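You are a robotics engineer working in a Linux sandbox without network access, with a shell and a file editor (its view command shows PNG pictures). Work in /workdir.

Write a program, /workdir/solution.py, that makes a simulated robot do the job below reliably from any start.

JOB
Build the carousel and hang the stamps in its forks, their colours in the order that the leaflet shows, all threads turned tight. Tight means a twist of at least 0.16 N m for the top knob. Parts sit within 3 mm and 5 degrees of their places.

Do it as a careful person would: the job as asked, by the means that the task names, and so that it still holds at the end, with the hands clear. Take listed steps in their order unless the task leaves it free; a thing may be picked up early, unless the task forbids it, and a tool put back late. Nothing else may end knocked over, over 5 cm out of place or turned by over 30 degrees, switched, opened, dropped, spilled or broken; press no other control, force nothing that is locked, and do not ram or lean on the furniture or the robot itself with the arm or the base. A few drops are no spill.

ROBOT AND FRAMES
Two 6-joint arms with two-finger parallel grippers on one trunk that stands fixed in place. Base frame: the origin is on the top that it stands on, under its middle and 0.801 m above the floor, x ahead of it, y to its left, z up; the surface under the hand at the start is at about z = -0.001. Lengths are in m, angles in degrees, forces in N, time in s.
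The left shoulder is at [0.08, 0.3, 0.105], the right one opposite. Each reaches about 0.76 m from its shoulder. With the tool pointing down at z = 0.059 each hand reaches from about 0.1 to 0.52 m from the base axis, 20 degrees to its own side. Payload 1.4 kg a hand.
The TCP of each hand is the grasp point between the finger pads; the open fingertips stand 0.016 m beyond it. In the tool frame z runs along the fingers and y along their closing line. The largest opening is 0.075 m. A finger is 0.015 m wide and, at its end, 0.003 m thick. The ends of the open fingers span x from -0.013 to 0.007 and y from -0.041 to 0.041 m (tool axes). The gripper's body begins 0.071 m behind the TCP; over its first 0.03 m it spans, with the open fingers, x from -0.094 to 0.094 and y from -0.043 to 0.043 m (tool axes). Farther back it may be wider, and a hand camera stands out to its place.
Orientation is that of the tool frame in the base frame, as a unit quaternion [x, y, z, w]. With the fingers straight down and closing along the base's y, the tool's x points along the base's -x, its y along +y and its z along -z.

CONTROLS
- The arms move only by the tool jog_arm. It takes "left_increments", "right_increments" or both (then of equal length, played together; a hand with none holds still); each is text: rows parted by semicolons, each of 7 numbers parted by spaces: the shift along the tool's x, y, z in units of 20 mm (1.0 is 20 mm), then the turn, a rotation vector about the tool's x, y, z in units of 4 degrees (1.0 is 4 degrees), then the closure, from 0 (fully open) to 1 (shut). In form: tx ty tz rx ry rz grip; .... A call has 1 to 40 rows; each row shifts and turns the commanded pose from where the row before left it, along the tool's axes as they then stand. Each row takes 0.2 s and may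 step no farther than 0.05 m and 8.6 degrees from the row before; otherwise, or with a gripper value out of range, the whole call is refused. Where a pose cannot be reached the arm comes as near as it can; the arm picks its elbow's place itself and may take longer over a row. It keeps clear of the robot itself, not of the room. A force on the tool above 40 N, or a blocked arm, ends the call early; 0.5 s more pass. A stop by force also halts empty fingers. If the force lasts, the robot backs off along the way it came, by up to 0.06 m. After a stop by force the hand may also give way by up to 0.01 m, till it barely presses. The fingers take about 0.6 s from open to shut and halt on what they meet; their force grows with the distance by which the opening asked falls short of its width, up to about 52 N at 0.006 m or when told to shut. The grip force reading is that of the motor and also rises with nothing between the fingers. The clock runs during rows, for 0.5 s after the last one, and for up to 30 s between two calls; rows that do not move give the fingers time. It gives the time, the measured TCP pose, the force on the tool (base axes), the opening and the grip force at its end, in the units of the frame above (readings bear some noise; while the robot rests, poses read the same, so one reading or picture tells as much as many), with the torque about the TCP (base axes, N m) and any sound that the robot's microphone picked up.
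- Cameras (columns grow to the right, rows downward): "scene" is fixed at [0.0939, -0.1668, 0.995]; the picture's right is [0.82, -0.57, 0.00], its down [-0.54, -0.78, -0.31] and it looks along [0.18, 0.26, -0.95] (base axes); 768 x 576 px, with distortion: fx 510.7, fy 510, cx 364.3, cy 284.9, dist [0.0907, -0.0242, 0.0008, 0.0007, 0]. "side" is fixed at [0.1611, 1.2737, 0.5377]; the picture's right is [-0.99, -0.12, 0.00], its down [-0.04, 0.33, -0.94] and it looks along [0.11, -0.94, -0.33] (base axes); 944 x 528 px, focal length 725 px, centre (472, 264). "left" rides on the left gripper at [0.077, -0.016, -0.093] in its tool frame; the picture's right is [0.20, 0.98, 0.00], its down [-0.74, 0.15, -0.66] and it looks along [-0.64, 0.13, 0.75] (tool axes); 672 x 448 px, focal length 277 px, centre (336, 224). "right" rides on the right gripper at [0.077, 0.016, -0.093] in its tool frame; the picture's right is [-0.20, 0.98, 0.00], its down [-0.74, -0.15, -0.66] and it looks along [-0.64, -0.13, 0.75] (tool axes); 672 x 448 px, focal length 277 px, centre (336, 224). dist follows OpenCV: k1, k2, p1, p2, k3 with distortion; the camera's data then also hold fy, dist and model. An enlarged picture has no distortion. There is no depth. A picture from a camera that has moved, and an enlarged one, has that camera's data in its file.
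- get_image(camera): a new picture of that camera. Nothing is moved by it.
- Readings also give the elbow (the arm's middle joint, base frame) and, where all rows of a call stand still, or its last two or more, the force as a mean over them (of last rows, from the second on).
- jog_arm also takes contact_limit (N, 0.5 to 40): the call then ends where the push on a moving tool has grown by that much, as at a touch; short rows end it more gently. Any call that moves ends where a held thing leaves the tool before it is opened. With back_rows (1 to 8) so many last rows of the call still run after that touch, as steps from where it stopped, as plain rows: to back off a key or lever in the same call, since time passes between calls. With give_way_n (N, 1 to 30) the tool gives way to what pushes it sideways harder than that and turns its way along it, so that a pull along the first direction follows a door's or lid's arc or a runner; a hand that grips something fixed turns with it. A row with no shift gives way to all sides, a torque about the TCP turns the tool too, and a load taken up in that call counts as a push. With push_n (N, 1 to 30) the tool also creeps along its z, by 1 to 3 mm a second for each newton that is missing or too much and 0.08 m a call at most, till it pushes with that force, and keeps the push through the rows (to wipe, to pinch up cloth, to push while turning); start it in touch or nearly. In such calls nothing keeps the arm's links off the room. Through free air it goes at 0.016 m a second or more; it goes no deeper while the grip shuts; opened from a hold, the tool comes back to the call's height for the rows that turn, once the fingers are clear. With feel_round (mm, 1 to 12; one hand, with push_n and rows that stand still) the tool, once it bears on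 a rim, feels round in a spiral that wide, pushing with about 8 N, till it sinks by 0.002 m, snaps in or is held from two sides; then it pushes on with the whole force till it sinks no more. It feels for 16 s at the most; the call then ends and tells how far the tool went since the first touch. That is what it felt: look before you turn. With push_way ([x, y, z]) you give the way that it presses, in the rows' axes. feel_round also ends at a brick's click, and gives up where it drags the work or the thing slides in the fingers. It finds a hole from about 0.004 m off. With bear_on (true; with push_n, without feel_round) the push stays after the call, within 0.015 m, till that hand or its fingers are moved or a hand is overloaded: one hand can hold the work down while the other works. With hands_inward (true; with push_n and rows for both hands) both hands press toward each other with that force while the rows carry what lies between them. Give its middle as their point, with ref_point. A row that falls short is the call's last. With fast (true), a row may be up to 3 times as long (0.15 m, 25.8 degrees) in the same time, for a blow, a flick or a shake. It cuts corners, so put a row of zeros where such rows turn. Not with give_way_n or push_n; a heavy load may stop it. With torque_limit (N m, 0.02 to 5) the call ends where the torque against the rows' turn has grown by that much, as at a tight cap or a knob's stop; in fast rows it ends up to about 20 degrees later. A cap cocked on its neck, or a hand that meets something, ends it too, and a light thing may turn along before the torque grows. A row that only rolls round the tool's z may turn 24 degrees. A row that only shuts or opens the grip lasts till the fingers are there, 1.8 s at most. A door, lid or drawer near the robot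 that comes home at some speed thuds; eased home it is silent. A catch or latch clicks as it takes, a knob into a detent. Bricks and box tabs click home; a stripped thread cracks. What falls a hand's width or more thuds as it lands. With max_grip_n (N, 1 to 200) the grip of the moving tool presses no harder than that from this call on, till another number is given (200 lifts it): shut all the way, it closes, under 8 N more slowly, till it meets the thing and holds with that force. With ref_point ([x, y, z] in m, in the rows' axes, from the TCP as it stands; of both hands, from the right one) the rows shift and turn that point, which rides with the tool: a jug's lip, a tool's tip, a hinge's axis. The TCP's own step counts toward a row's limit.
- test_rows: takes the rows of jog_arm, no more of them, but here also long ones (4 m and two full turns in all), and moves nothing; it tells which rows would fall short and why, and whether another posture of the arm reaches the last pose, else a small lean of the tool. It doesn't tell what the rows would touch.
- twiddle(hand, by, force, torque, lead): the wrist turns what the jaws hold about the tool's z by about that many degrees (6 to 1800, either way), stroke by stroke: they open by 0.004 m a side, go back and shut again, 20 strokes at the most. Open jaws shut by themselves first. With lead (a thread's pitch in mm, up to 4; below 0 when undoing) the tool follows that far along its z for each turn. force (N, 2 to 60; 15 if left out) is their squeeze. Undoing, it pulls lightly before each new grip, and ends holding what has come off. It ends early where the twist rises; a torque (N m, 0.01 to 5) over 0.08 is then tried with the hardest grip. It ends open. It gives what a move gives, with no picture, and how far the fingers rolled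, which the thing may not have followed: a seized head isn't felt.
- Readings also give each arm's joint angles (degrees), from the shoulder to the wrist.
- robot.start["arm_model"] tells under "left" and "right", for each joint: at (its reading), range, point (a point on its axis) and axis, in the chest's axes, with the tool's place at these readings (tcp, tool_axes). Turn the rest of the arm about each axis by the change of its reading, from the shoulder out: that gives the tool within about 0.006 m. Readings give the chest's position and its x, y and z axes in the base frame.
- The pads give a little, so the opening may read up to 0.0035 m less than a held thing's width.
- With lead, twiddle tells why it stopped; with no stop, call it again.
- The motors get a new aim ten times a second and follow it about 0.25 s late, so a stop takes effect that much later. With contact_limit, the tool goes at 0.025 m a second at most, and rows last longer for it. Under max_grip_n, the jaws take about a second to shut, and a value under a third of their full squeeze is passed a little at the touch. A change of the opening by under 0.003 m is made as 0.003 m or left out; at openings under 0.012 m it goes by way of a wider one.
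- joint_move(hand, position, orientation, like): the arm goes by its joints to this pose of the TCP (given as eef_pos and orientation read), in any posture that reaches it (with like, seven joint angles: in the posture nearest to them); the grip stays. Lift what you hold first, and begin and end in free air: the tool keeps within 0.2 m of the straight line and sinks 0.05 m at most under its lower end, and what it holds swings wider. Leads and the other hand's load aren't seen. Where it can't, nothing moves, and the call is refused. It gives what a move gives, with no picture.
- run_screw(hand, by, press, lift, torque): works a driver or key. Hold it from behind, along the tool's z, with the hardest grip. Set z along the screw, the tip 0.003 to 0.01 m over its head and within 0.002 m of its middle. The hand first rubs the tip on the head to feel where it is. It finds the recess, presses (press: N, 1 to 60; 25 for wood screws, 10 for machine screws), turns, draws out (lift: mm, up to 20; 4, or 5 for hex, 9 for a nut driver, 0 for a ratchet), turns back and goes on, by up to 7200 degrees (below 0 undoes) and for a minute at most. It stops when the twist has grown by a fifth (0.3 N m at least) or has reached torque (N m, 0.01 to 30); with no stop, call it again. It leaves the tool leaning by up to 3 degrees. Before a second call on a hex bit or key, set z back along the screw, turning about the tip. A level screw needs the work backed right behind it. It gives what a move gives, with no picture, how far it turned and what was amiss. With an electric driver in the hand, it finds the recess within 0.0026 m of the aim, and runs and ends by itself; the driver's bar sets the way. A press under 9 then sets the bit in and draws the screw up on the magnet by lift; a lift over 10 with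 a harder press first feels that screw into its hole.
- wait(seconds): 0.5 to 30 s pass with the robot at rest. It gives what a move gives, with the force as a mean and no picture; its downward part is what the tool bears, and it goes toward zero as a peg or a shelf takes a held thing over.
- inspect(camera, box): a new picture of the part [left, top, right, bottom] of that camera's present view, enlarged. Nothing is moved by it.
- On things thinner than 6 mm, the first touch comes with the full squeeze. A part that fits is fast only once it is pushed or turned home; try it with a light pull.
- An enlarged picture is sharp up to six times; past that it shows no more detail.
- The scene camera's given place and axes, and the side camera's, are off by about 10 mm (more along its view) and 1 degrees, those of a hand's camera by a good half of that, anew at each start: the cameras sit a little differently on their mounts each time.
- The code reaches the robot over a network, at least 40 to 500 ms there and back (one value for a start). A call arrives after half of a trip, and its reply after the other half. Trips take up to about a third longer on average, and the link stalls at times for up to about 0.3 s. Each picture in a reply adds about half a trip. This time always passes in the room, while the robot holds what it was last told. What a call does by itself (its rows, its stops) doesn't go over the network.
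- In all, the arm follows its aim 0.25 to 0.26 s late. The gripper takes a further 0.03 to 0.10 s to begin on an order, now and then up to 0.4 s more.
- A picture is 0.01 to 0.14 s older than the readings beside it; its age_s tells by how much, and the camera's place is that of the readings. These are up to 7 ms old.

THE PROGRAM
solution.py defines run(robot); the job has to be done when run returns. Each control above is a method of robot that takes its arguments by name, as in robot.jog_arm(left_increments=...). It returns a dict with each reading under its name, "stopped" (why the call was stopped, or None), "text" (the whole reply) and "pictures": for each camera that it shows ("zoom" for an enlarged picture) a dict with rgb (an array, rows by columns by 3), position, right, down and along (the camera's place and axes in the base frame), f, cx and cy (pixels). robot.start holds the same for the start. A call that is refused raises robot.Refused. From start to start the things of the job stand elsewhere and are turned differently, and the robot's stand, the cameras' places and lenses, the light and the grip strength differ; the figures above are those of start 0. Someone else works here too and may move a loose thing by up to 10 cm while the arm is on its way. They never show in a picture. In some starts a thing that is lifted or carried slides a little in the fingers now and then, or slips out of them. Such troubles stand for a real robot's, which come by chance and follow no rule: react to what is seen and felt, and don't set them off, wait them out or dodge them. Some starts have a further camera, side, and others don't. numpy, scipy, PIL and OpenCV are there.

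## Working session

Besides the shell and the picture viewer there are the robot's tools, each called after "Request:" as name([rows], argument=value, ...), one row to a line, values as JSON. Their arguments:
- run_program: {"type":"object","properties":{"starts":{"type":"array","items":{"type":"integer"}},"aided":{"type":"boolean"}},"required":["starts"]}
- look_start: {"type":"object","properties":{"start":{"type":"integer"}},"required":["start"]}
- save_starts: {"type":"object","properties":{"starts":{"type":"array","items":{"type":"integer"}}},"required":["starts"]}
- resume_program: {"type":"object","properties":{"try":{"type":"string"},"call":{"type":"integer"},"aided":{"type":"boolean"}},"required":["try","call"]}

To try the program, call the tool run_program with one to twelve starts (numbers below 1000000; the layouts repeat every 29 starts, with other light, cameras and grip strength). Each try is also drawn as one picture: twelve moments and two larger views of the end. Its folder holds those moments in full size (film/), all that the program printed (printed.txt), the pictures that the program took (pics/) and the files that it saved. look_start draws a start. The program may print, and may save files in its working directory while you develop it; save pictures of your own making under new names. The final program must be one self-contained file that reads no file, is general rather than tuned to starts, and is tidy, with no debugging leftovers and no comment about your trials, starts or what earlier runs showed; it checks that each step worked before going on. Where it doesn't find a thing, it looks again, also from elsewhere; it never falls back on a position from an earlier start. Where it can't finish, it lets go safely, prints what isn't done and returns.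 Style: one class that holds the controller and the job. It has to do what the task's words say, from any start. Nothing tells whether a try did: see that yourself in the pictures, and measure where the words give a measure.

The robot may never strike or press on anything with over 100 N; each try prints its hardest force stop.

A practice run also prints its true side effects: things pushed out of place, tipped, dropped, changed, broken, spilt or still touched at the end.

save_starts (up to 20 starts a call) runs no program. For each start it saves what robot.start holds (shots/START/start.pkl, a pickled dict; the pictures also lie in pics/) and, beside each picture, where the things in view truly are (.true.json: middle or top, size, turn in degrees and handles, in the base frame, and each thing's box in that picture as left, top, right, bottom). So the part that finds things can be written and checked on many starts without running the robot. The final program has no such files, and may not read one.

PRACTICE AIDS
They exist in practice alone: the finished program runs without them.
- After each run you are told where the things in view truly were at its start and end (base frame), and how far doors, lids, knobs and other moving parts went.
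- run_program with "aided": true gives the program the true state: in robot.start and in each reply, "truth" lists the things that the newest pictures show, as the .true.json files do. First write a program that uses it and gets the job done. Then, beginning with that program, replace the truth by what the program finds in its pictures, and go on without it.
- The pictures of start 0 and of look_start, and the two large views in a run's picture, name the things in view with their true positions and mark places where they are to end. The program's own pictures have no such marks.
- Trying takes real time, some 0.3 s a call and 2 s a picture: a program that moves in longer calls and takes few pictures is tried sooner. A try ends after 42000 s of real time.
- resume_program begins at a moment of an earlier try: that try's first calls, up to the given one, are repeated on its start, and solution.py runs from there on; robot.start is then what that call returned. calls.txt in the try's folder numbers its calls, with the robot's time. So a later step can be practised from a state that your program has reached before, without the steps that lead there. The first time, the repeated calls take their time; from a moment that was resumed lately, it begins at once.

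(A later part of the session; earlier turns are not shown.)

Request:
run_program(starts=[61,65,69,71,72])

```text
start 61: the program ran to its end; ended at 1838 s after 1710 calls; force stops 0; side effects: none; picture: runs/056_start61/film.png
truly, at the start (base frame, m): carousel foot middle [0.325, 0.157, 0.099], turned 77.0 degrees; spacer tube middle [0.22, -0.147, 0.03], turned -100.0 degrees; large wheel middle [0.35, -0.036, 0.013], turned -85.0 degrees; office stamp middle [0.234, 0.358, 0.038], turned 167.0 degrees; office stamp middle [0.346, 0.439, 0.038], turned -85.0 degrees; office stamp middle [0.275, 0.483, 0.038], turned -53.0 degrees; office stamp middle [0.204, 0.499, 0.038], turned -85.0 degrees; office stamp middle [0.343, 0.369, 0.038], turned 137.0 degrees; office stamp middle [0.291, 0.29, 0.038], turned -85.0 degrees; spacer tube middle [0.245, -0.206, 0.038], turned -151.0 degrees; small wheel middle [0.385, -0.21, 0.013], turned -155.0 degrees; office stamp middle [0.339, 0.511, 0.038], turned -85.0 degrees; office stamp middle [0.21, 0.427, 0.038], turned -85.0 degrees; office stamp middle [0.223, 0.284, 0.038], turned -85.0 degrees; office stamp middle [0.278, 0.433, 0.038], turned -85.0 degrees; top knob middle [0.182, 0.15, 0.012], turned -113.0 degrees
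truly, at the end (base frame, m): carousel foot middle [0.33, 0.163, 0.099], turned 20.0 degrees; large wheel middle [0.33, 0.163, 0.095], turned 5.0 degrees; office stamp middle [0.371, 0.105, 0.075], turned -144.0 degrees; office stamp middle [0.401, 0.169, 0.075], turned 94.0 degrees; office stamp middle [0.36, 0.227, 0.074], turned 155.0 degrees; office stamp middle [0.29, 0.221, 0.074], turned -146.0 degrees; office stamp middle [0.26, 0.156, 0.075], turned 97.0 degrees; office stamp middle [0.301, 0.097, 0.075], turned -24.0 degrees; spacer tube middle [0.331, 0.163, 0.138], turned -166.0 degrees; small wheel middle [0.331, 0.163, 0.181], turned 127.0 degrees; office stamp middle [0.307, 0.195, 0.16], turned -143.0 degrees; office stamp middle [0.299, 0.138, 0.161], turned -54.0 degrees; office stamp middle [0.356, 0.13, 0.161], turned 37.0 degrees; office stamp middle [0.362, 0.187, 0.16], turned 127.0 degrees; top knob middle [0.33, 0.163, 0.207], turned 145.0 degrees; small blue t-shirt middle [0.149, -0.605, 0.03], its own corners (two of the hem, then the upper outer ends) [[0.07, -0.62, -0.003], [0.14, -0.602, -0.003], [0.206, -0.698, -0.003], [0.088, -0.534, -0.003]], the middle of its top edge [0.237, -0.62, 0.004], 19% lying open
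Looking again: the large wheel did not go over the rod.
The carousel is built and filled.

start 65: the program ran to its end; ended at 2142 s after 1591 calls; force stops 0; side effects: none; picture: runs/056_start65/film.png
truly, at the start (base frame, m): carousel foot middle [0.278, 0.178, 0.096], turned -7.0 degrees; spacer tube middle [0.113, 0.065, 0.027], turned 104.0 degrees; large wheel middle [0.31, -0.031, 0.01], turned -8.0 degrees; office stamp middle [0.305, 0.362, 0.035], turned 98.0 degrees; office stamp middle [0.324, 0.434, 0.035], turned -96.0 degrees; office stamp middle [0.281, 0.517, 0.035], turned -94.0 degrees; office stamp middle [0.233, 0.531, 0.035], turned -94.0 degrees; office stamp middle [0.221, 0.387, 0.035], turned 110.0 degrees; office stamp middle [0.168, 0.558, 0.027], turned 62.0 degrees; spacer tube middle [0.158, -0.199, 0.035], turned -95.0 degrees; small wheel middle [0.286, -0.208, 0.01], turned -97.0 degrees; office stamp middle [0.349, 0.512, 0.035], turned -94.0 degrees; office stamp middle [0.208, 0.449, 0.035], turned -94.0 degrees; office stamp middle [0.406, 0.295, 0.004], turned -89.0 degrees; office stamp middle [0.276, 0.445, 0.035], turned -94.0 degrees; top knob middle [0.13, 0.189, 0.01], turned 174.0 degrees
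truly, at the end (base frame, m): carousel foot middle [0.284, 0.184, 0.096], turned -115.0 degrees; spacer tube middle [0.284, 0.183, 0.049], turned -24.0 degrees; large wheel middle [0.284, 0.183, 0.092], turned 165.0 degrees; office stamp middle [0.303, 0.115, 0.072], turned -165.0 degrees; office stamp middle [0.353, 0.165, 0.072], turned 77.0 degrees; office stamp middle [0.335, 0.233, 0.072], turned 135.0 degrees; office stamp middle [0.266, 0.252, 0.072], turned -164.0 degrees; office stamp middle [0.216, 0.201, 0.072], turned 77.0 degrees; office stamp middle [0.235, 0.132, 0.072], turned -45.0 degrees; spacer tube middle [0.284, 0.184, 0.135], turned -165.0 degrees; small wheel middle [0.284, 0.184, 0.178], turned 61.0 degrees; office stamp middle [0.303, 0.22, 0.158], turned 154.0 degrees; office stamp middle [0.249, 0.203, 0.158], turned -117.0 degrees; office stamp middle [0.264, 0.15, 0.158], turned -28.0 degrees; office stamp middle [0.319, 0.165, 0.158], turned 61.0 degrees; top knob middle [0.284, 0.184, 0.204], turned 33.0 degrees
The carousel is built and filled.

start 69: the program ran to its end; ended at 1782 s after 1653 calls; force stops 0; side effects: none; picture: runs/056_start69/film.png
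truly, at the start (base frame, m): carousel foot middle [0.268, 0.127, 0.095], turned 68.0 degrees; spacer tube middle [0.144, -0.203, 0.026], turned -125.0 degrees; large wheel middle [0.286, -0.066, 0.009], turned -90.0 degrees; office stamp middle [0.255, 0.336, 0.034], turned -90.0 degrees; office stamp middle [0.33, 0.43, 0.034], turned -33.0 degrees; office stamp middle [0.237, 0.476, 0.034], turned 67.0 degrees; office stamp middle [0.312, 0.355, 0.034], turned -167.0 degrees; office stamp middle [0.198, 0.358, 0.034], turned 175.0 degrees; office stamp middle [0.255, 0.264, 0.034], turned -90.0 degrees; spacer tube middle [0.227, -0.205, 0.034], turned -113.0 degrees; small wheel middle [0.316, -0.223, 0.009], turned -90.0 degrees; office stamp middle [0.323, 0.48, 0.034], turned -90.0 degrees; office stamp middle [0.211, 0.426, 0.034], turned -171.0 degrees; office stamp middle [0.187, 0.263, 0.034], turned -90.0 degrees; office stamp middle [0.247, 0.385, 0.034], turned 2.0 degrees; top knob middle [0.127, 0.216, 0.008], turned -139.0 degrees
truly, at the end (base frame, m): carousel foot middle [0.273, 0.132, 0.095], turned 18.0 degrees; spacer tube middle [0.273, 0.132, 0.048], turned -104.0 degrees; large wheel middle [0.274, 0.132, 0.091], turned 153.0 degrees; office stamp middle [0.279, 0.06, 0.071], turned 3.0 degrees; office stamp middle [0.337, 0.099, 0.071], turned 63.0 degrees; office stamp middle [0.334, 0.17, 0.071], turned 123.0 degrees; office stamp middle [0.27, 0.203, 0.071], turned 3.0 degrees; office stamp middle [0.211, 0.164, 0.071], turned 63.0 degrees; office stamp middle [0.215, 0.092, 0.071], turned -55.0 degrees; spacer tube middle [0.273, 0.132, 0.134], turned -98.0 degrees; small wheel middle [0.273, 0.132, 0.177], turned 11.0 degrees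; office stamp middle [0.266, 0.171, 0.157], turned -167.0 degrees; office stamp middle [0.234, 0.125, 0.157], turned 100.0 degrees; office stamp middle [0.282, 0.093, 0.157], turned 9.0 degrees; office stamp middle [0.314, 0.139, 0.157], turned 102.0 degrees; top knob middle [0.273, 0.132, 0.203], turned -164.0 degrees
Looking again: the large wheel is not in its place.
The carousel is built and filled.

start 71: the program ran to its end; ended at 1550 s after 1471 calls; force stops 0; side effects: none; picture: runs/056_start71/film.png
truly, at the start (base frame, m): carousel foot middle [0.306, 0.223, 0.1], turned -85.0 degrees; spacer tube middle [0.171, 0.083, 0.03], turned 139.0 degrees; large wheel middle [0.338, 0.038, 0.013], turned -80.0 degrees; office stamp middle [0.263, 0.431, 0.038], turned -52.0 degrees; office stamp middle [0.295, 0.514, 0.038], turned -80.0 degrees; office stamp middle [0.215, 0.573, 0.038], turned -80.0 degrees; office stamp middle [0.165, 0.542, 0.038], turned 1.0 degrees; office stamp middle [0.174, 0.419, 0.038], turned -80.0 degrees; office stamp middle [0.346, 0.344, 0.038], turned -128.0 degrees; spacer tube middle [0.248, -0.14, 0.038], turned -66.0 degrees; small wheel middle [0.395, -0.112, 0.013], turned -80.0 degrees; office stamp middle [0.282, 0.585, 0.038], turned -80.0 degrees; office stamp middle [0.161, 0.49, 0.038], turned -80.0 degrees; office stamp middle [0.216, 0.349, 0.038], turned -87.0 degrees; office stamp middle [0.244, 0.498, 0.038], turned -154.0 degrees; top knob middle [0.184, 0.013, 0.013], turned 166.0 degrees
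truly, at the end (base frame, m): carousel foot middle [0.31, 0.229, 0.1], turned -138.0 degrees; spacer tube middle [0.31, 0.229, 0.138], turned 107.0 degrees; large wheel middle [0.31, 0.229, 0.095], turned -166.0 degrees; office stamp middle [0.241, 0.211, 0.075], turned -76.0 degrees; office stamp middle [0.291, 0.161, 0.075], turned -17.0 degrees; office stamp middle [0.359, 0.177, 0.075], turned 42.0 degrees; office stamp middle [0.38, 0.245, 0.075], turned 103.0 degrees; office stamp middle [0.33, 0.297, 0.075], turned 164.0 degrees; office stamp middle [0.261, 0.28, 0.075], turned -136.0 degrees; spacer tube middle [0.311, 0.229, 0.052], turned -30.0 degrees; small wheel middle [0.31, 0.229, 0.181], turned 2.0 degrees; office stamp middle [0.311, 0.188, 0.161], turned 1.0 degrees; office stamp middle [0.352, 0.229, 0.161], turned 92.0 degrees; office stamp middle [0.309, 0.269, 0.161], turned -177.0 degrees; office stamp middle [0.27, 0.228, 0.161], turned -88.0 degrees; top knob middle [0.31, 0.229, 0.207], turned 142.0 degrees
Looking again: the large wheel slipped out of the fingers.
The carousel is built and filled.

start 72: the program ran to its end; ended at 1500 s after 1319 calls; force stops 0; side effects: none; picture: runs/056_start72/film.png
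truly, at the start (base frame, m): carousel foot middle [0.305, 0.135, 0.1], turned -76.0 degrees; spacer tube middle [0.119, -0.012, 0.031], turned 45.0 degrees; large wheel middle [0.28, -0.058, 0.014], turned -93.0 degrees; office stamp middle [0.209, 0.346, 0.039], turned 127.0 degrees; office stamp middle [0.341, 0.413, 0.039], turned -93.0 degrees; office stamp middle [0.295, 0.507, 0.039], turned -130.0 degrees; office stamp middle [0.209, 0.492, 0.039], turned -93.0 degrees; office stamp middle [0.328, 0.343, 0.039], turned 0.0 degrees; office stamp middle [0.266, 0.273, 0.039], turned -93.0 degrees; spacer tube middle [0.155, -0.205, 0.039], turned -114.0 degrees; small wheel middle [0.303, -0.216, 0.014], turned -93.0 degrees; office stamp middle [0.345, 0.485, 0.039], turned -93.0 degrees; office stamp middle [0.205, 0.42, 0.039], turned -93.0 degrees; office stamp middle [0.198, 0.276, 0.039], turned -93.0 degrees; office stamp middle [0.273, 0.417, 0.039], turned -93.0 degrees; top knob middle [0.155, -0.092, 0.021], turned -13.0 degrees
truly, at the end (base frame, m): carousel foot middle [0.311, 0.14, 0.1], turned -131.0 degrees; spacer tube middle [0.311, 0.139, 0.053], turned 21.0 degrees; large wheel middle [0.311, 0.139, 0.096], turned 68.0 degrees; office stamp middle [0.241, 0.128, 0.076], turned 100.0 degrees; office stamp middle [0.286, 0.073, 0.076], turned -22.0 degrees; office stamp middle [0.355, 0.083, 0.076], turned 38.0 degrees; office stamp middle [0.382, 0.149, 0.076], turned 98.0 degrees; office stamp middle [0.337, 0.205, 0.076], turned 159.0 degrees; office stamp middle [0.267, 0.195, 0.076], turned -141.0 degrees; spacer tube middle [0.311, 0.139, 0.139], turned -146.0 degrees; small wheel middle [0.311, 0.14, 0.182], turned -29.0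 degrees; office stamp middle [0.347, 0.12, 0.162], turned 61.0 degrees; office stamp middle [0.331, 0.175, 0.162], turned 151.0 degrees; office stamp middle [0.276, 0.159, 0.162], turned -119.0 degrees; office stamp middle [0.291, 0.105, 0.162], turned -27.0 degrees; top knob middle [0.311, 0.14, 0.208], turned -98.0 degrees
The carousel is built and filled.
```

```bash
cd /workdir && cat dev/judge2.py && python3 dev/judge2.py <<'E'
61: 330 163 5; 371 105 -144; 401 169 94; 360 227 155; 290 221 -146; 260 156 97; 301 97 -24; 331 163 127; 307 195 -143; 299 138 -54; 356 130 37; 362 187 127
65: 284 183 165; 303 115 -165; 353 165 77; 335 233 135; 266 252 -164; 216 201 77; 235 132 -45; 284 184 61; 303 220 154; 249 203 -117; 264 150 -28; 319 165 61
69: 274 132 153; 279 60 3; 337 99 63; 334 170 123; 270 203 3; 211 164 63; 215 92 -55; 273 132 11; 266 171 -167; 234 125 100; 282 93 9; 314 139 102
71: 310 229 -166; 241 211 -76; 291 161 -17; 359 177 42; 380 245 103; 330 297 164; 261 280 -136; 310 229 2; 311 188 1; 352 229 92; 309 269 -177; 270 228 -88
72: 311 139 68; 241 128 100; 286 73 -22; 355 83 38; 382 149 98; 337 205 159; 267 195 -141; 311 140 -29; 347 120 61; 331 175 151; 276 159 -119; 291 105 -27
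E
```

```text
"""stdin lines: name: large wheel x y yaw; 6 stamps x y yaw; small wheel; 4 stamps (mm)"""
import sys,numpy as np
def wrap(a,p): return (a+p/2)%p-p/2
for l in sys.stdin:
    if ':' not in l: continue
    n,l=l.split(':'); A=np.array([[float(x) for x in p.split()] for p in l.split(';')]); out=n
    for w,idx,R,per in((0,range(1,7),72,60),(7,range(8,12),41,90)):
        d=A[list(idx),:2]-A[w,:2]; b=np.degrees(np.arctan2(d[:,1],d[:,0]))
        out+=f"  r {np.round(np.hypot(*d.T)-R,1)} steps {np.round(wrap(np.diff(b),360)).astype(int)} yaw {[round(wrap(A[i,2]-A[w,2]-90,per)) for i in idx]}"
    print(out)
61  r [-1.  -0.7 -1.3 -1.5 -1.7  0.1] steps [60 60 60 61 61] yaw [1, -1, 0, -1, 2, 1]  r [-1.  -0.4  0.4 -1.8] steps [91 89 91] yaw [0, -1, 0, 0]
65  r [-1.4 -0.7 -0.6 -0.7 -1.7 -1.3] steps [60 59 60 61 61] yaw [0, 2, 0, 1, 2, 0]  r [-0.3 -1.2 -1.6 -1.2] steps [89 88 92] yaw [3, 2, 1, 0]
69  r [ 0.2 -0.9 -1.  -0.9 -1.3 -0.7] steps [58 60 61 60 61] yaw [0, 0, 0, 0, 0, 2]  r [-1.4 -1.4 -1.   0.6] steps [90 93 87] yaw [2, -1, -2, 1]
71  r [-0.7 -1.4 -0.6 -0.2 -1.1 -1.3] steps [60 59 60 61 60] yaw [0, -1, -2, -1, 0, 0]  r [ 0.  1. -1. -1.] steps [89 91 90] yaw [-1, 0, 1, 0]
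72  r [-1.1 -1.4 -0.8 -0.3 -1.1 -0.8] steps [60 59 60 60 60] yaw [2, 0, 0, 0, 1, 1]  r [ 0.2 -0.7 -1.2 -0.7] steps [89 91 89] yaw [0, 0, 0, 2]
```

View /workdir/runs/056_start61/film.png

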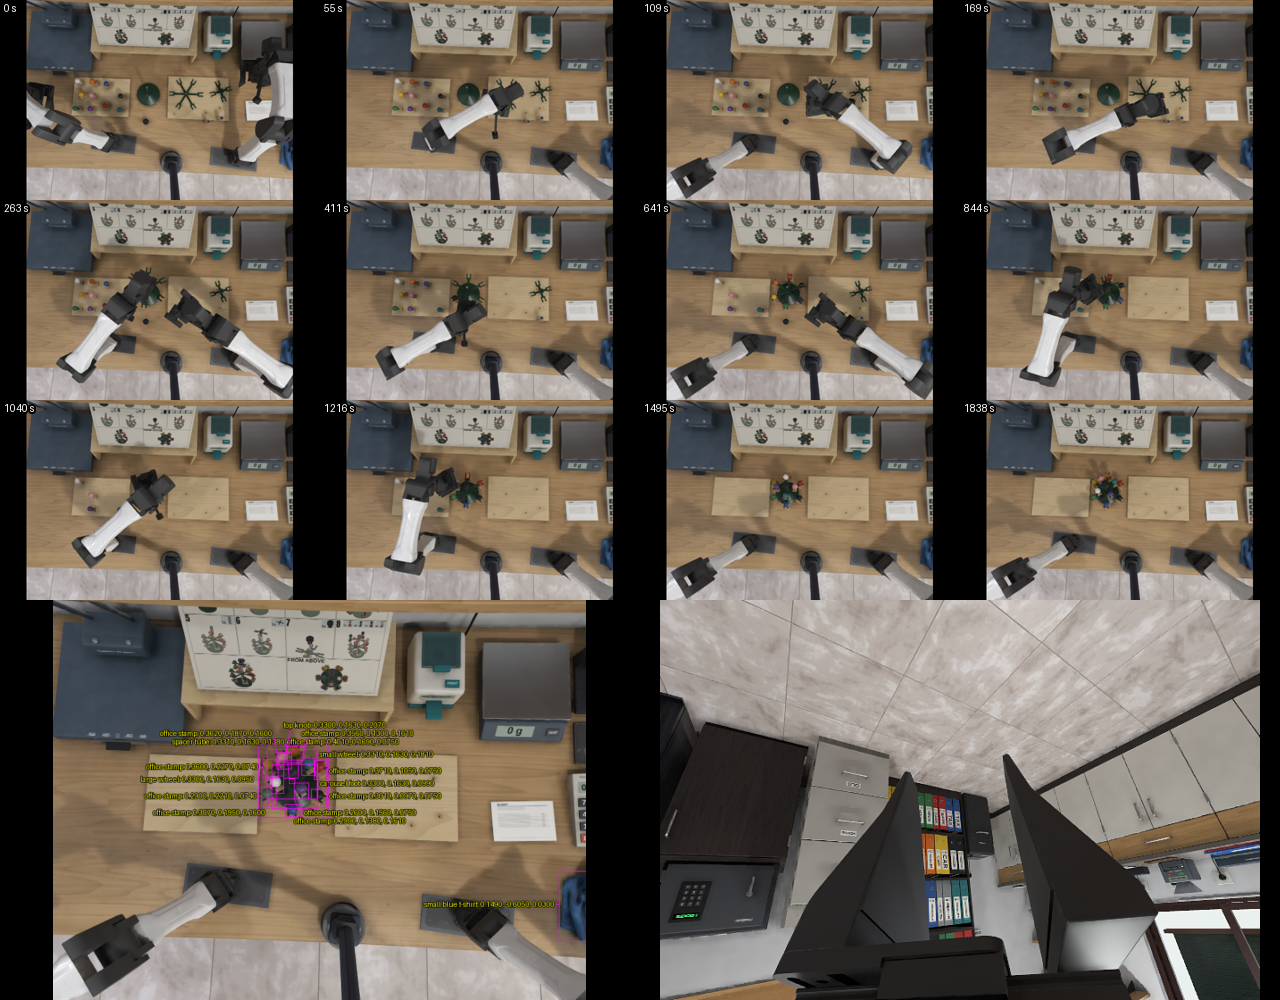

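Request:
run_program(starts=[74,75,77,78,83])

```text
start 74: the program ran to its end; ended at 1685 s after 1554 calls; force stops 0; side effects: none; picture: runs/057_start74/film.png
truly, at the start (base frame, m): carousel foot middle [0.319, 0.234, 0.097], turned -15.0 degrees; spacer tube middle [0.209, -0.105, 0.027], turned 41.0 degrees; large wheel middle [0.346, 0.043, 0.01], turned -79.0 degrees; office stamp middle [0.266, 0.433, 0.035], turned -154.0 degrees; office stamp middle [0.27, 0.516, 0.035], turned -64.0 degrees; office stamp middle [0.21, 0.572, 0.035], turned -79.0 degrees; office stamp middle [0.153, 0.565, 0.035], turned -155.0 degrees; office stamp middle [0.172, 0.418, 0.035], turned -79.0 degrees; office stamp middle [0.252, 0.361, 0.035], turned -79.0 degrees; spacer tube middle [0.313, -0.139, 0.035], turned -79.0 degrees; small wheel middle [0.418, -0.135, 0.01], turned 171.0 degrees; office stamp middle [0.277, 0.586, 0.035], turned -79.0 degrees; office stamp middle [0.158, 0.489, 0.035], turned -79.0 degrees; office stamp middle [0.186, 0.347, 0.035], turned -79.0 degrees; office stamp middle [0.205, 0.47, 0.035], turned -98.0 degrees; top knob middle [0.166, 0.191, 0.01], turned -145.0 degrees
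truly, at the end (base frame, m): carousel foot middle [0.321, 0.24, 0.097], turned -58.0 degrees; spacer tube middle [0.321, 0.24, 0.135], turned -30.0 degrees; large wheel middle [0.32, 0.24, 0.092], turned 3.0 degrees; office stamp middle [0.353, 0.303, 0.072], turned -27.0 degrees; office stamp middle [0.282, 0.299, 0.072], turned -147.0 degrees; office stamp middle [0.249, 0.236, 0.072], turned -87.0 degrees; office stamp middle [0.287, 0.176, 0.072], turned 153.0 degrees; office stamp middle [0.358, 0.18, 0.072], turned 31.0 degrees; office stamp middle [0.391, 0.242, 0.072], turned 93.0 degrees; spacer tube middle [0.32, 0.24, 0.049], turned -55.0 degrees; small wheel middle [0.321, 0.24, 0.178], turned -72.0 degrees; office stamp middle [0.334, 0.201, 0.158], turned 17.0 degrees; office stamp middle [0.36, 0.252, 0.158], turned 108.0 degrees; office stamp middle [0.31, 0.278, 0.158], turned -163.0 degrees; office stamp middle [0.283, 0.226, 0.158], turned -72.0 degrees; top knob middle [0.321, 0.24, 0.204], turned 132.0 degrees
Looking again: the tube lies askew in the fingers.
Looking again: the tube slipped out of the fingers.
The carousel is built and filled.

start 75: the program ran to its end; ended at 1685 s after 1288 calls; force stops 0; side effects: none; picture: runs/057_start75/film.png
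truly, at the start (base frame, m): carousel foot middle [0.362, 0.137, 0.095], turned 2.0 degrees; spacer tube middle [0.171, -0.031, 0.025], turned -131.0 degrees; large wheel middle [0.335, -0.04, 0.008], turned -98.0 degrees; office stamp middle [0.428, 0.352, 0.033], turned -141.0 degrees; office stamp middle [0.436, 0.446, 0.033], turned -59.0 degrees; office stamp middle [0.356, 0.488, 0.033], turned 80.0 degrees; office stamp middle [0.318, 0.514, 0.033], turned -98.0 degrees; office stamp middle [0.363, 0.384, 0.033], turned -46.0 degrees; office stamp middle [0.446, 0.267, 0.033], turned -39.0 degrees; spacer tube middle [0.243, -0.2, 0.033], turned -98.0 degrees; small wheel middle [0.342, -0.2, 0.008], turned -98.0 degrees; office stamp middle [0.452, 0.495, 0.033], turned -98.0 degrees; office stamp middle [0.307, 0.443, 0.033], turned -98.0 degrees; office stamp middle [0.286, 0.301, 0.033], turned -98.0 degrees; office stamp middle [0.403, 0.506, 0.033], turned -94.0 degrees; top knob middle [0.223, 0.211, 0.008], turned 80.0 degrees
truly, at the end (base frame, m): carousel foot middle [0.369, 0.143, 0.095], turned -41.0 degrees; spacer tube middle [0.369, 0.142, 0.047], turned -172.0 degrees; large wheel middle [0.369, 0.143, 0.09], turned 77.0 degrees; office stamp middle [0.385, 0.212, 0.07], turned 167.0 degrees; office stamp middle [0.317, 0.191, 0.07], turned -134.0 degrees; office stamp middle [0.301, 0.121, 0.07], turned 108.0 degrees; office stamp middle [0.353, 0.073, 0.07], turned -12.0 degrees; office stamp middle [0.422, 0.094, 0.07], turned 48.0 degrees; office stamp middle [0.437, 0.164, 0.07], turned -70.0 degrees; spacer tube middle [0.369, 0.142, 0.133], turned 4.0 degrees; small wheel middle [0.37, 0.143, 0.176], turned 101.0 degrees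; office stamp middle [0.362, 0.182, 0.156], turned -167.0 degrees; office stamp middle [0.33, 0.135, 0.156], turned -78.0 degrees; office stamp middle [0.379, 0.103, 0.156], turned 11.0 degrees; office stamp middle [0.409, 0.152, 0.156], turned 104.0 degrees; top knob middle [0.369, 0.143, 0.202], turned 88.0 degrees
Looking again: the tube slipped out of the fingers.
The carousel is built and filled.

start 77: the program ran to its end; ended at 1680 s after 1306 calls; force stops 0; side effects: none; picture: runs/057_start77/film.png
truly, at the start (base frame, m): carousel foot middle [0.335, 0.2, 0.096], turned -90.0 degrees; spacer tube middle [0.181, 0.097, 0.027], turned -87.0 degrees; large wheel middle [0.325, 0.002, 0.01], turned -100.0 degrees; office stamp middle [0.363, 0.403, 0.035], turned -100.0 degrees; office stamp middle [0.442, 0.463, 0.035], turned -100.0 degrees; office stamp middle [0.453, 0.514, 0.035], turned 153.0 degrees; office stamp middle [0.32, 0.556, 0.035], turned -100.0 degrees; office stamp middle [0.296, 0.415, 0.035], turned -100.0 degrees; office stamp middle [0.404, 0.318, 0.035], turned -104.0 degrees; spacer tube middle [0.258, -0.176, 0.035], turned -7.0 degrees; small wheel middle [0.345, -0.187, 0.01], turned 162.0 degrees; office stamp middle [0.411, 0.399, 0.035], turned 47.0 degrees; office stamp middle [0.4, 0.556, 0.035], turned -57.0 degrees; office stamp middle [0.284, 0.344, 0.035], turned -100.0 degrees; office stamp middle [0.394, 0.455, 0.035], turned 102.0 degrees; top knob middle [0.226, 0.202, 0.009], turned -146.0 degrees
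truly, at the end (base frame, m): carousel foot middle [0.339, 0.206, 0.096], turned -136.0 degrees; spacer tube middle [0.34, 0.206, 0.135], turned -65.0 degrees; large wheel middle [0.339, 0.205, 0.092], turned 88.0 degrees; office stamp middle [0.4, 0.166, 0.072], turned 57.0 degrees; office stamp middle [0.403, 0.238, 0.072], turned 116.0 degrees; office stamp middle [0.341, 0.276, 0.072], turned -2.0 degrees; office stamp middle [0.279, 0.243, 0.072], turned -122.0 degrees; office stamp middle [0.277, 0.171, 0.072], turned -60.0 degrees; office stamp middle [0.338, 0.134, 0.072], turned -1.0 degrees; spacer tube middle [0.34, 0.205, 0.049], turned -8.0 degrees; small wheel middle [0.34, 0.206, 0.178], turned 9.0 degrees; office stamp middle [0.347, 0.166, 0.158], turned -169.0 degrees; office stamp middle [0.38, 0.213, 0.158], turned 101.0 degrees; office stamp middle [0.333, 0.245, 0.158], turned -169.0 degrees; office stamp middle [0.3, 0.199, 0.158], turned 99.0 degrees; top knob middle [0.339, 0.206, 0.204], turned -175.0 degrees
Looking again: the knob is not where it was.
The carousel is built and filled.

start 78: the program ran to its end; ended at 1456 s after 1342 calls; force stops 0; side effects: none; picture: runs/057_start78/film.png
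truly, at the start (base frame, m): carousel foot middle [0.267, 0.105, 0.094], turned -88.0 degrees; spacer tube middle [0.184, -0.118, 0.033], turned 136.0 degrees; large wheel middle [0.309, -0.088, 0.008], turned -101.0 degrees; office stamp middle [0.339, 0.295, 0.033], turned -101.0 degrees; office stamp middle [0.399, 0.337, 0.033], turned 172.0 degrees; office stamp middle [0.368, 0.436, 0.033], turned -101.0 degrees; office stamp middle [0.301, 0.45, 0.033], turned -101.0 degrees; office stamp middle [0.382, 0.293, 0.033], turned 73.0 degrees; office stamp middle [0.402, 0.118, 0.002], turned -14.0 degrees; spacer tube middle [0.209, -0.244, 0.033], turned -101.0 degrees; small wheel middle [0.338, -0.283, 0.008], turned 89.0 degrees; office stamp middle [0.434, 0.423, 0.033], turned -101.0 degrees; office stamp middle [0.305, 0.352, 0.033], turned 44.0 degrees; office stamp middle [0.258, 0.238, 0.033], turned -101.0 degrees; office stamp middle [0.291, 0.295, 0.033], turned 174.0 degrees; top knob middle [0.14, -0.064, 0.007], turned 21.0 degrees
truly, at the end (base frame, m): carousel foot middle [0.276, 0.107, 0.094], turned -137.0 degrees; spacer tube middle [0.276, 0.106, 0.047], turned 87.0 degrees; large wheel middle [0.277, 0.107, 0.09], turned 71.0 degrees; office stamp middle [0.253, 0.039, 0.07], turned -20.0 degrees; office stamp middle [0.322, 0.052, 0.07], turned -140.0 degrees; office stamp middle [0.347, 0.119, 0.07], turned 100.0 degrees; office stamp middle [0.301, 0.173, 0.07], turned 161.0 degrees; office stamp middle [0.23, 0.16, 0.07], turned 40.0 degrees; office stamp middle [0.207, 0.095, 0.07], turned -79.0 degrees; spacer tube middle [0.276, 0.107, 0.133], turned -148.0 degrees; small wheel middle [0.277, 0.107, 0.176], turned -32.0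 degrees; office stamp middle [0.311, 0.085, 0.156], turned 57.0 degrees; office stamp middle [0.297, 0.141, 0.156], turned -34.0 degrees; office stamp middle [0.243, 0.128, 0.156], turned -123.0 degrees; office stamp middle [0.255, 0.073, 0.156], turned 147.0 degrees; top knob middle [0.276, 0.107, 0.202], turned -63.0 degrees
The carousel is built and filled.

start 83: the program ran to its end; ended at 2151 s after 1398 calls; force stops 0; side effects: none; picture: runs/057_start83/film.png
truly, at the start (base frame, m): carousel foot middle [0.329, 0.16, 0.094], turned 154.0 degrees; spacer tube middle [0.175, 0.003, 0.025], turned 71.0 degrees; large wheel middle [0.333, -0.031, 0.008], turned -89.0 degrees; office stamp middle [0.296, 0.371, 0.033], turned -89.0 degrees; office stamp middle [0.362, 0.444, 0.033], turned -89.0 degrees; office stamp middle [0.293, 0.515, 0.033], turned -89.0 degrees; office stamp middle [0.225, 0.514, 0.033], turned -89.0 degrees; office stamp middle [0.233, 0.426, 0.033], turned -113.0 degrees; office stamp middle [0.384, 0.283, 0.033], turned -99.0 degrees; spacer tube middle [0.277, -0.146, 0.033], turned -67.0 degrees; small wheel middle [0.384, -0.216, 0.008], turned 90.0 degrees; office stamp middle [0.361, 0.516, 0.033], turned -89.0 degrees; office stamp middle [0.291, 0.466, 0.033], turned -165.0 degrees; office stamp middle [0.229, 0.298, 0.033], turned -89.0 degrees; office stamp middle [0.349, 0.393, 0.033], turned -74.0 degrees; top knob middle [0.176, 0.132, 0.007], turned -133.0 degrees
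truly, at the end (base frame, m): carousel foot middle [0.338, 0.167, 0.094], turned 113.0 degrees; spacer tube middle [0.338, 0.166, 0.133], turned 70.0 degrees; large wheel middle [0.338, 0.166, 0.09], turned 84.0 degrees; office stamp middle [0.273, 0.137, 0.07], turned -64.0 degrees; office stamp middle [0.331, 0.095, 0.07], turned -6.0 degrees; office stamp middle [0.395, 0.124, 0.07], turned 54.0 degrees; office stamp middle [0.403, 0.195, 0.07], turned 113.0 degrees; office stamp middle [0.345, 0.237, 0.07], turned 174.0 degrees; office stamp middle [0.281, 0.208, 0.07], turned -126.0 degrees; spacer tube middle [0.338, 0.166, 0.047], turned -180.0 degrees; small wheel middle [0.338, 0.167, 0.176], turned -163.0 degrees; office stamp middle [0.377, 0.179, 0.156], turned 111.0 degrees; office stamp middle [0.326, 0.205, 0.156], turned 20.0 degrees; office stamp middle [0.3, 0.155, 0.156], turned -74.0 degrees; office stamp middle [0.351, 0.128, 0.156], turned 16.0 degrees; top knob middle [0.338, 0.167, 0.202], turned -108.0 degrees
Looking again: the tube is not where it was.
The carousel is built and filled.
```

```bash
cd /workdir && python3 dev/judge2.py <<'E'
74: 320 240 3; 353 303 -27; 282 299 -147; 249 236 -87; 287 176 153; 358 180 31; 391 242 93; 321 240 -72; 334 201 17; 360 252 108; 310 278 -163; 283 226 -72
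75: 369 143 77; 385 212 167; 317 191 -134; 301 121 108; 353 73 -12; 422 94 48; 437 164 -70; 370 143 101; 362 182 -167; 330 135 -78; 379 103 11; 409 152 104
77: 339 205 88; 400 166 57; 403 238 116; 341 276 -2; 279 243 -122; 277 171 -60; 338 134 -1; 340 206 9; 347 166 -169; 380 213 101; 333 245 -169; 300 199 99
78: 277 107 71; 253 39 -20; 322 52 -140; 347 119 100; 301 173 161; 230 160 40; 207 95 -79; 277 107 -32; 311 85 57; 297 141 -34; 243 128 -123; 255 73 147
83: 338 166 84; 273 137 -64; 331 95 -6; 395 124 54; 403 195 113; 345 237 174; 281 208 -126; 338 167 -163; 377 179 111; 326 205 20; 300 155 -74; 351 128 16
E
cmp solution.py dev/final_056.py && echo same; ls runs/057_start74 runs/057_start74/film; grep -il "thud\|crack" runs/05[67]_*/calls.txt; tail -n 3 runs/057_start74/calls.txt | cut -c1-300
```

```text
74  r [-0.9 -1.8 -0.9  0.  -1.  -1. ] steps [60 60 59 60 59] yaw [0, 0, 0, 0, -2, 0]  r [ 0.1 -0.2 -1.4 -0.5] steps [89 89 94] yaw [-1, 0, -1, 0]
75  r [-1.2 -1.2 -0.5 -0.2  0.2 -0.8] steps [60 61 59 60 60] yaw [0, -1, 1, 1, 1, 3]  r [-1.2 -0.2  0.  -1. ] steps [90 91 90] yaw [2, 1, 0, 3]
77  r [ 0.4  0.  -1.  -1.  -1.3 -1. ] steps [60 61 59 61 60] yaw [-1, -2, 0, 0, 2, 1]  r [-0.4 -0.4 -1.4 -0.4] steps [90 90 90] yaw [2, 2, 2, 0]
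78  r [ 0.1 -0.9 -1.  -1.8 -1.2 -1. ] steps [59 60 60 62 58] yaw [-1, -1, -1, 0, -1, 0]  r [-0.5 -1.6 -1.  -0.5] steps [92 89 89] yaw [-1, -2, -1, -1]
83  r [-0.8 -0.7 -1.2 -0.8 -0.7 -1.2] steps [60 59 60 60 59] yaw [2, 0, 0, -1, 0, 0]  r [-0.2 -1.2 -1.2  0.1] steps [90 90 91] yaw [4, 3, -1, -1]
same
runs/057_start74:
calls.txt
film
film.png
pics
printed.txt
solution.py

runs/057_start74/film:
00_0s.png
01_52s.png
02_105s.png
03_160s.png
04_252s.png
05_390s.png
06_615s.png
07_812s.png
08_1003s.png
09_1172s.png
10_1443s.png
11_1685s.png
1552 1684.8 s inspect
1553 1685.0 s inspect
1554 1685.2 s inspect
```

View /workdir/runs/057_start78/film.png

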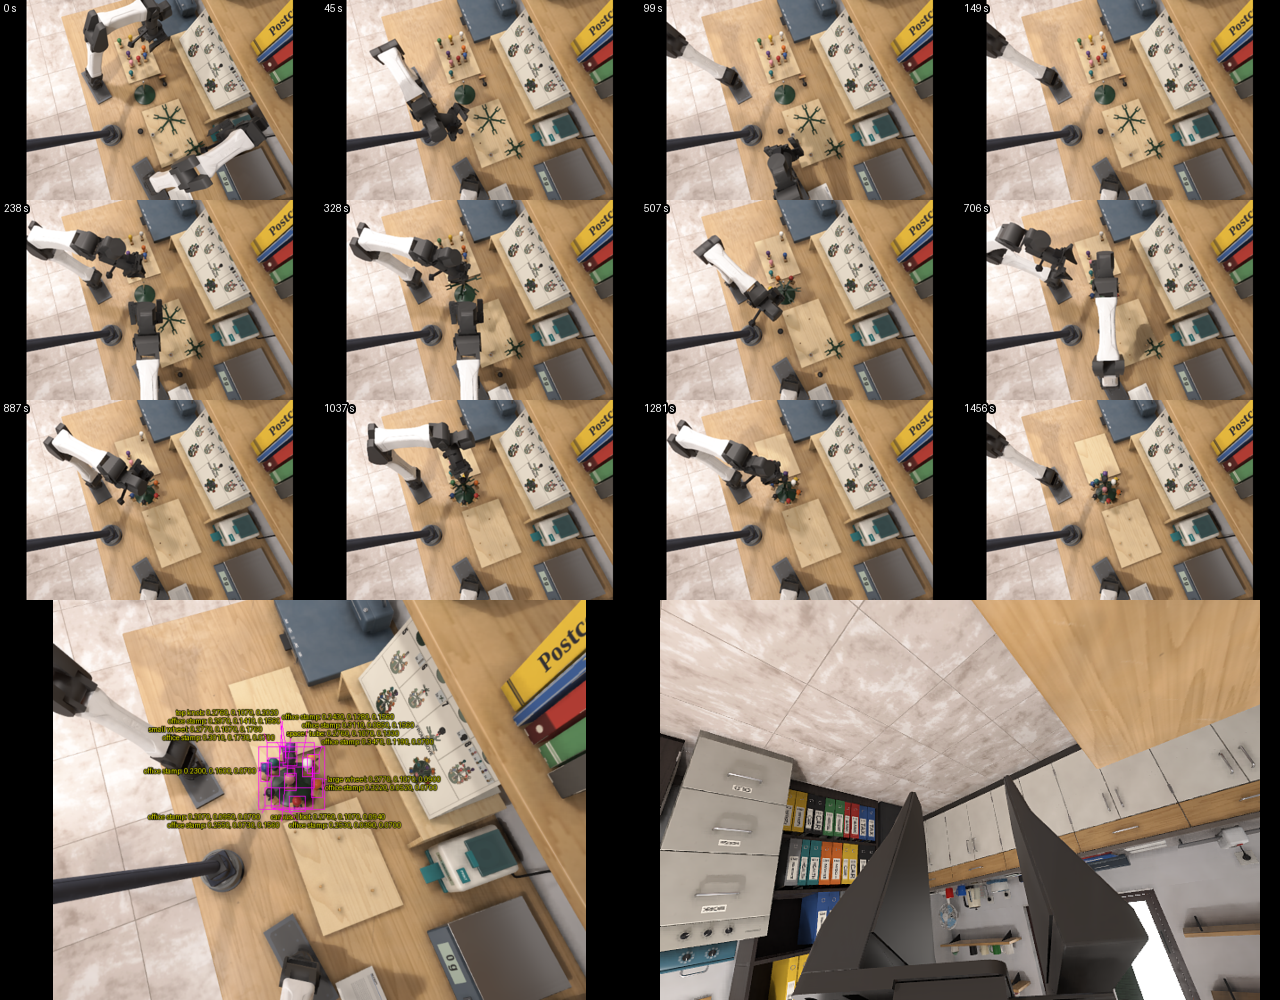

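Request:
run_program(starts=[2])

```text
start 2: the simulator could not run this start; take another
```

```bash
cd /workdir && cmp solution.py runs/057_start74/solution.py && cmp solution.py runs/056_start61/solution.py && echo "solution.py is the tested file"; grep -n "^class \|^def run\|print(" solution.py; grep -n "#" solution.py | grep -v "# ----" | cut -c1-140
```

```text
solution.py is the tested file
1220:class CarouselBuilder:
2550:                print(f"Looking again: {trouble}.")
2567:        print("Not done: " + "; ".join(undone) + "." if undone else "The carousel is built and filled.")
2570:def run(robot):
30:# The robot.
36:STIFFNESS = np.array([5, 5, 5, 0.24, 0.24, 0.24])  # N m for each degree
49:BLOCKING_FORCE = 22  # N
52:# The kit.
59:TIGHT = 0.16  # N m
75:# For each kind of thing: the turn after which it looks the same, the height and radius of the
76:# spot by which it is first noticed, and the ways in which it lies when it has fallen over.
87:# How each kind is held: the height on it and its width there, the place of that point in the
88:# tool's frame, and the tool's tilts, the best first.
109:# The pictures.
```

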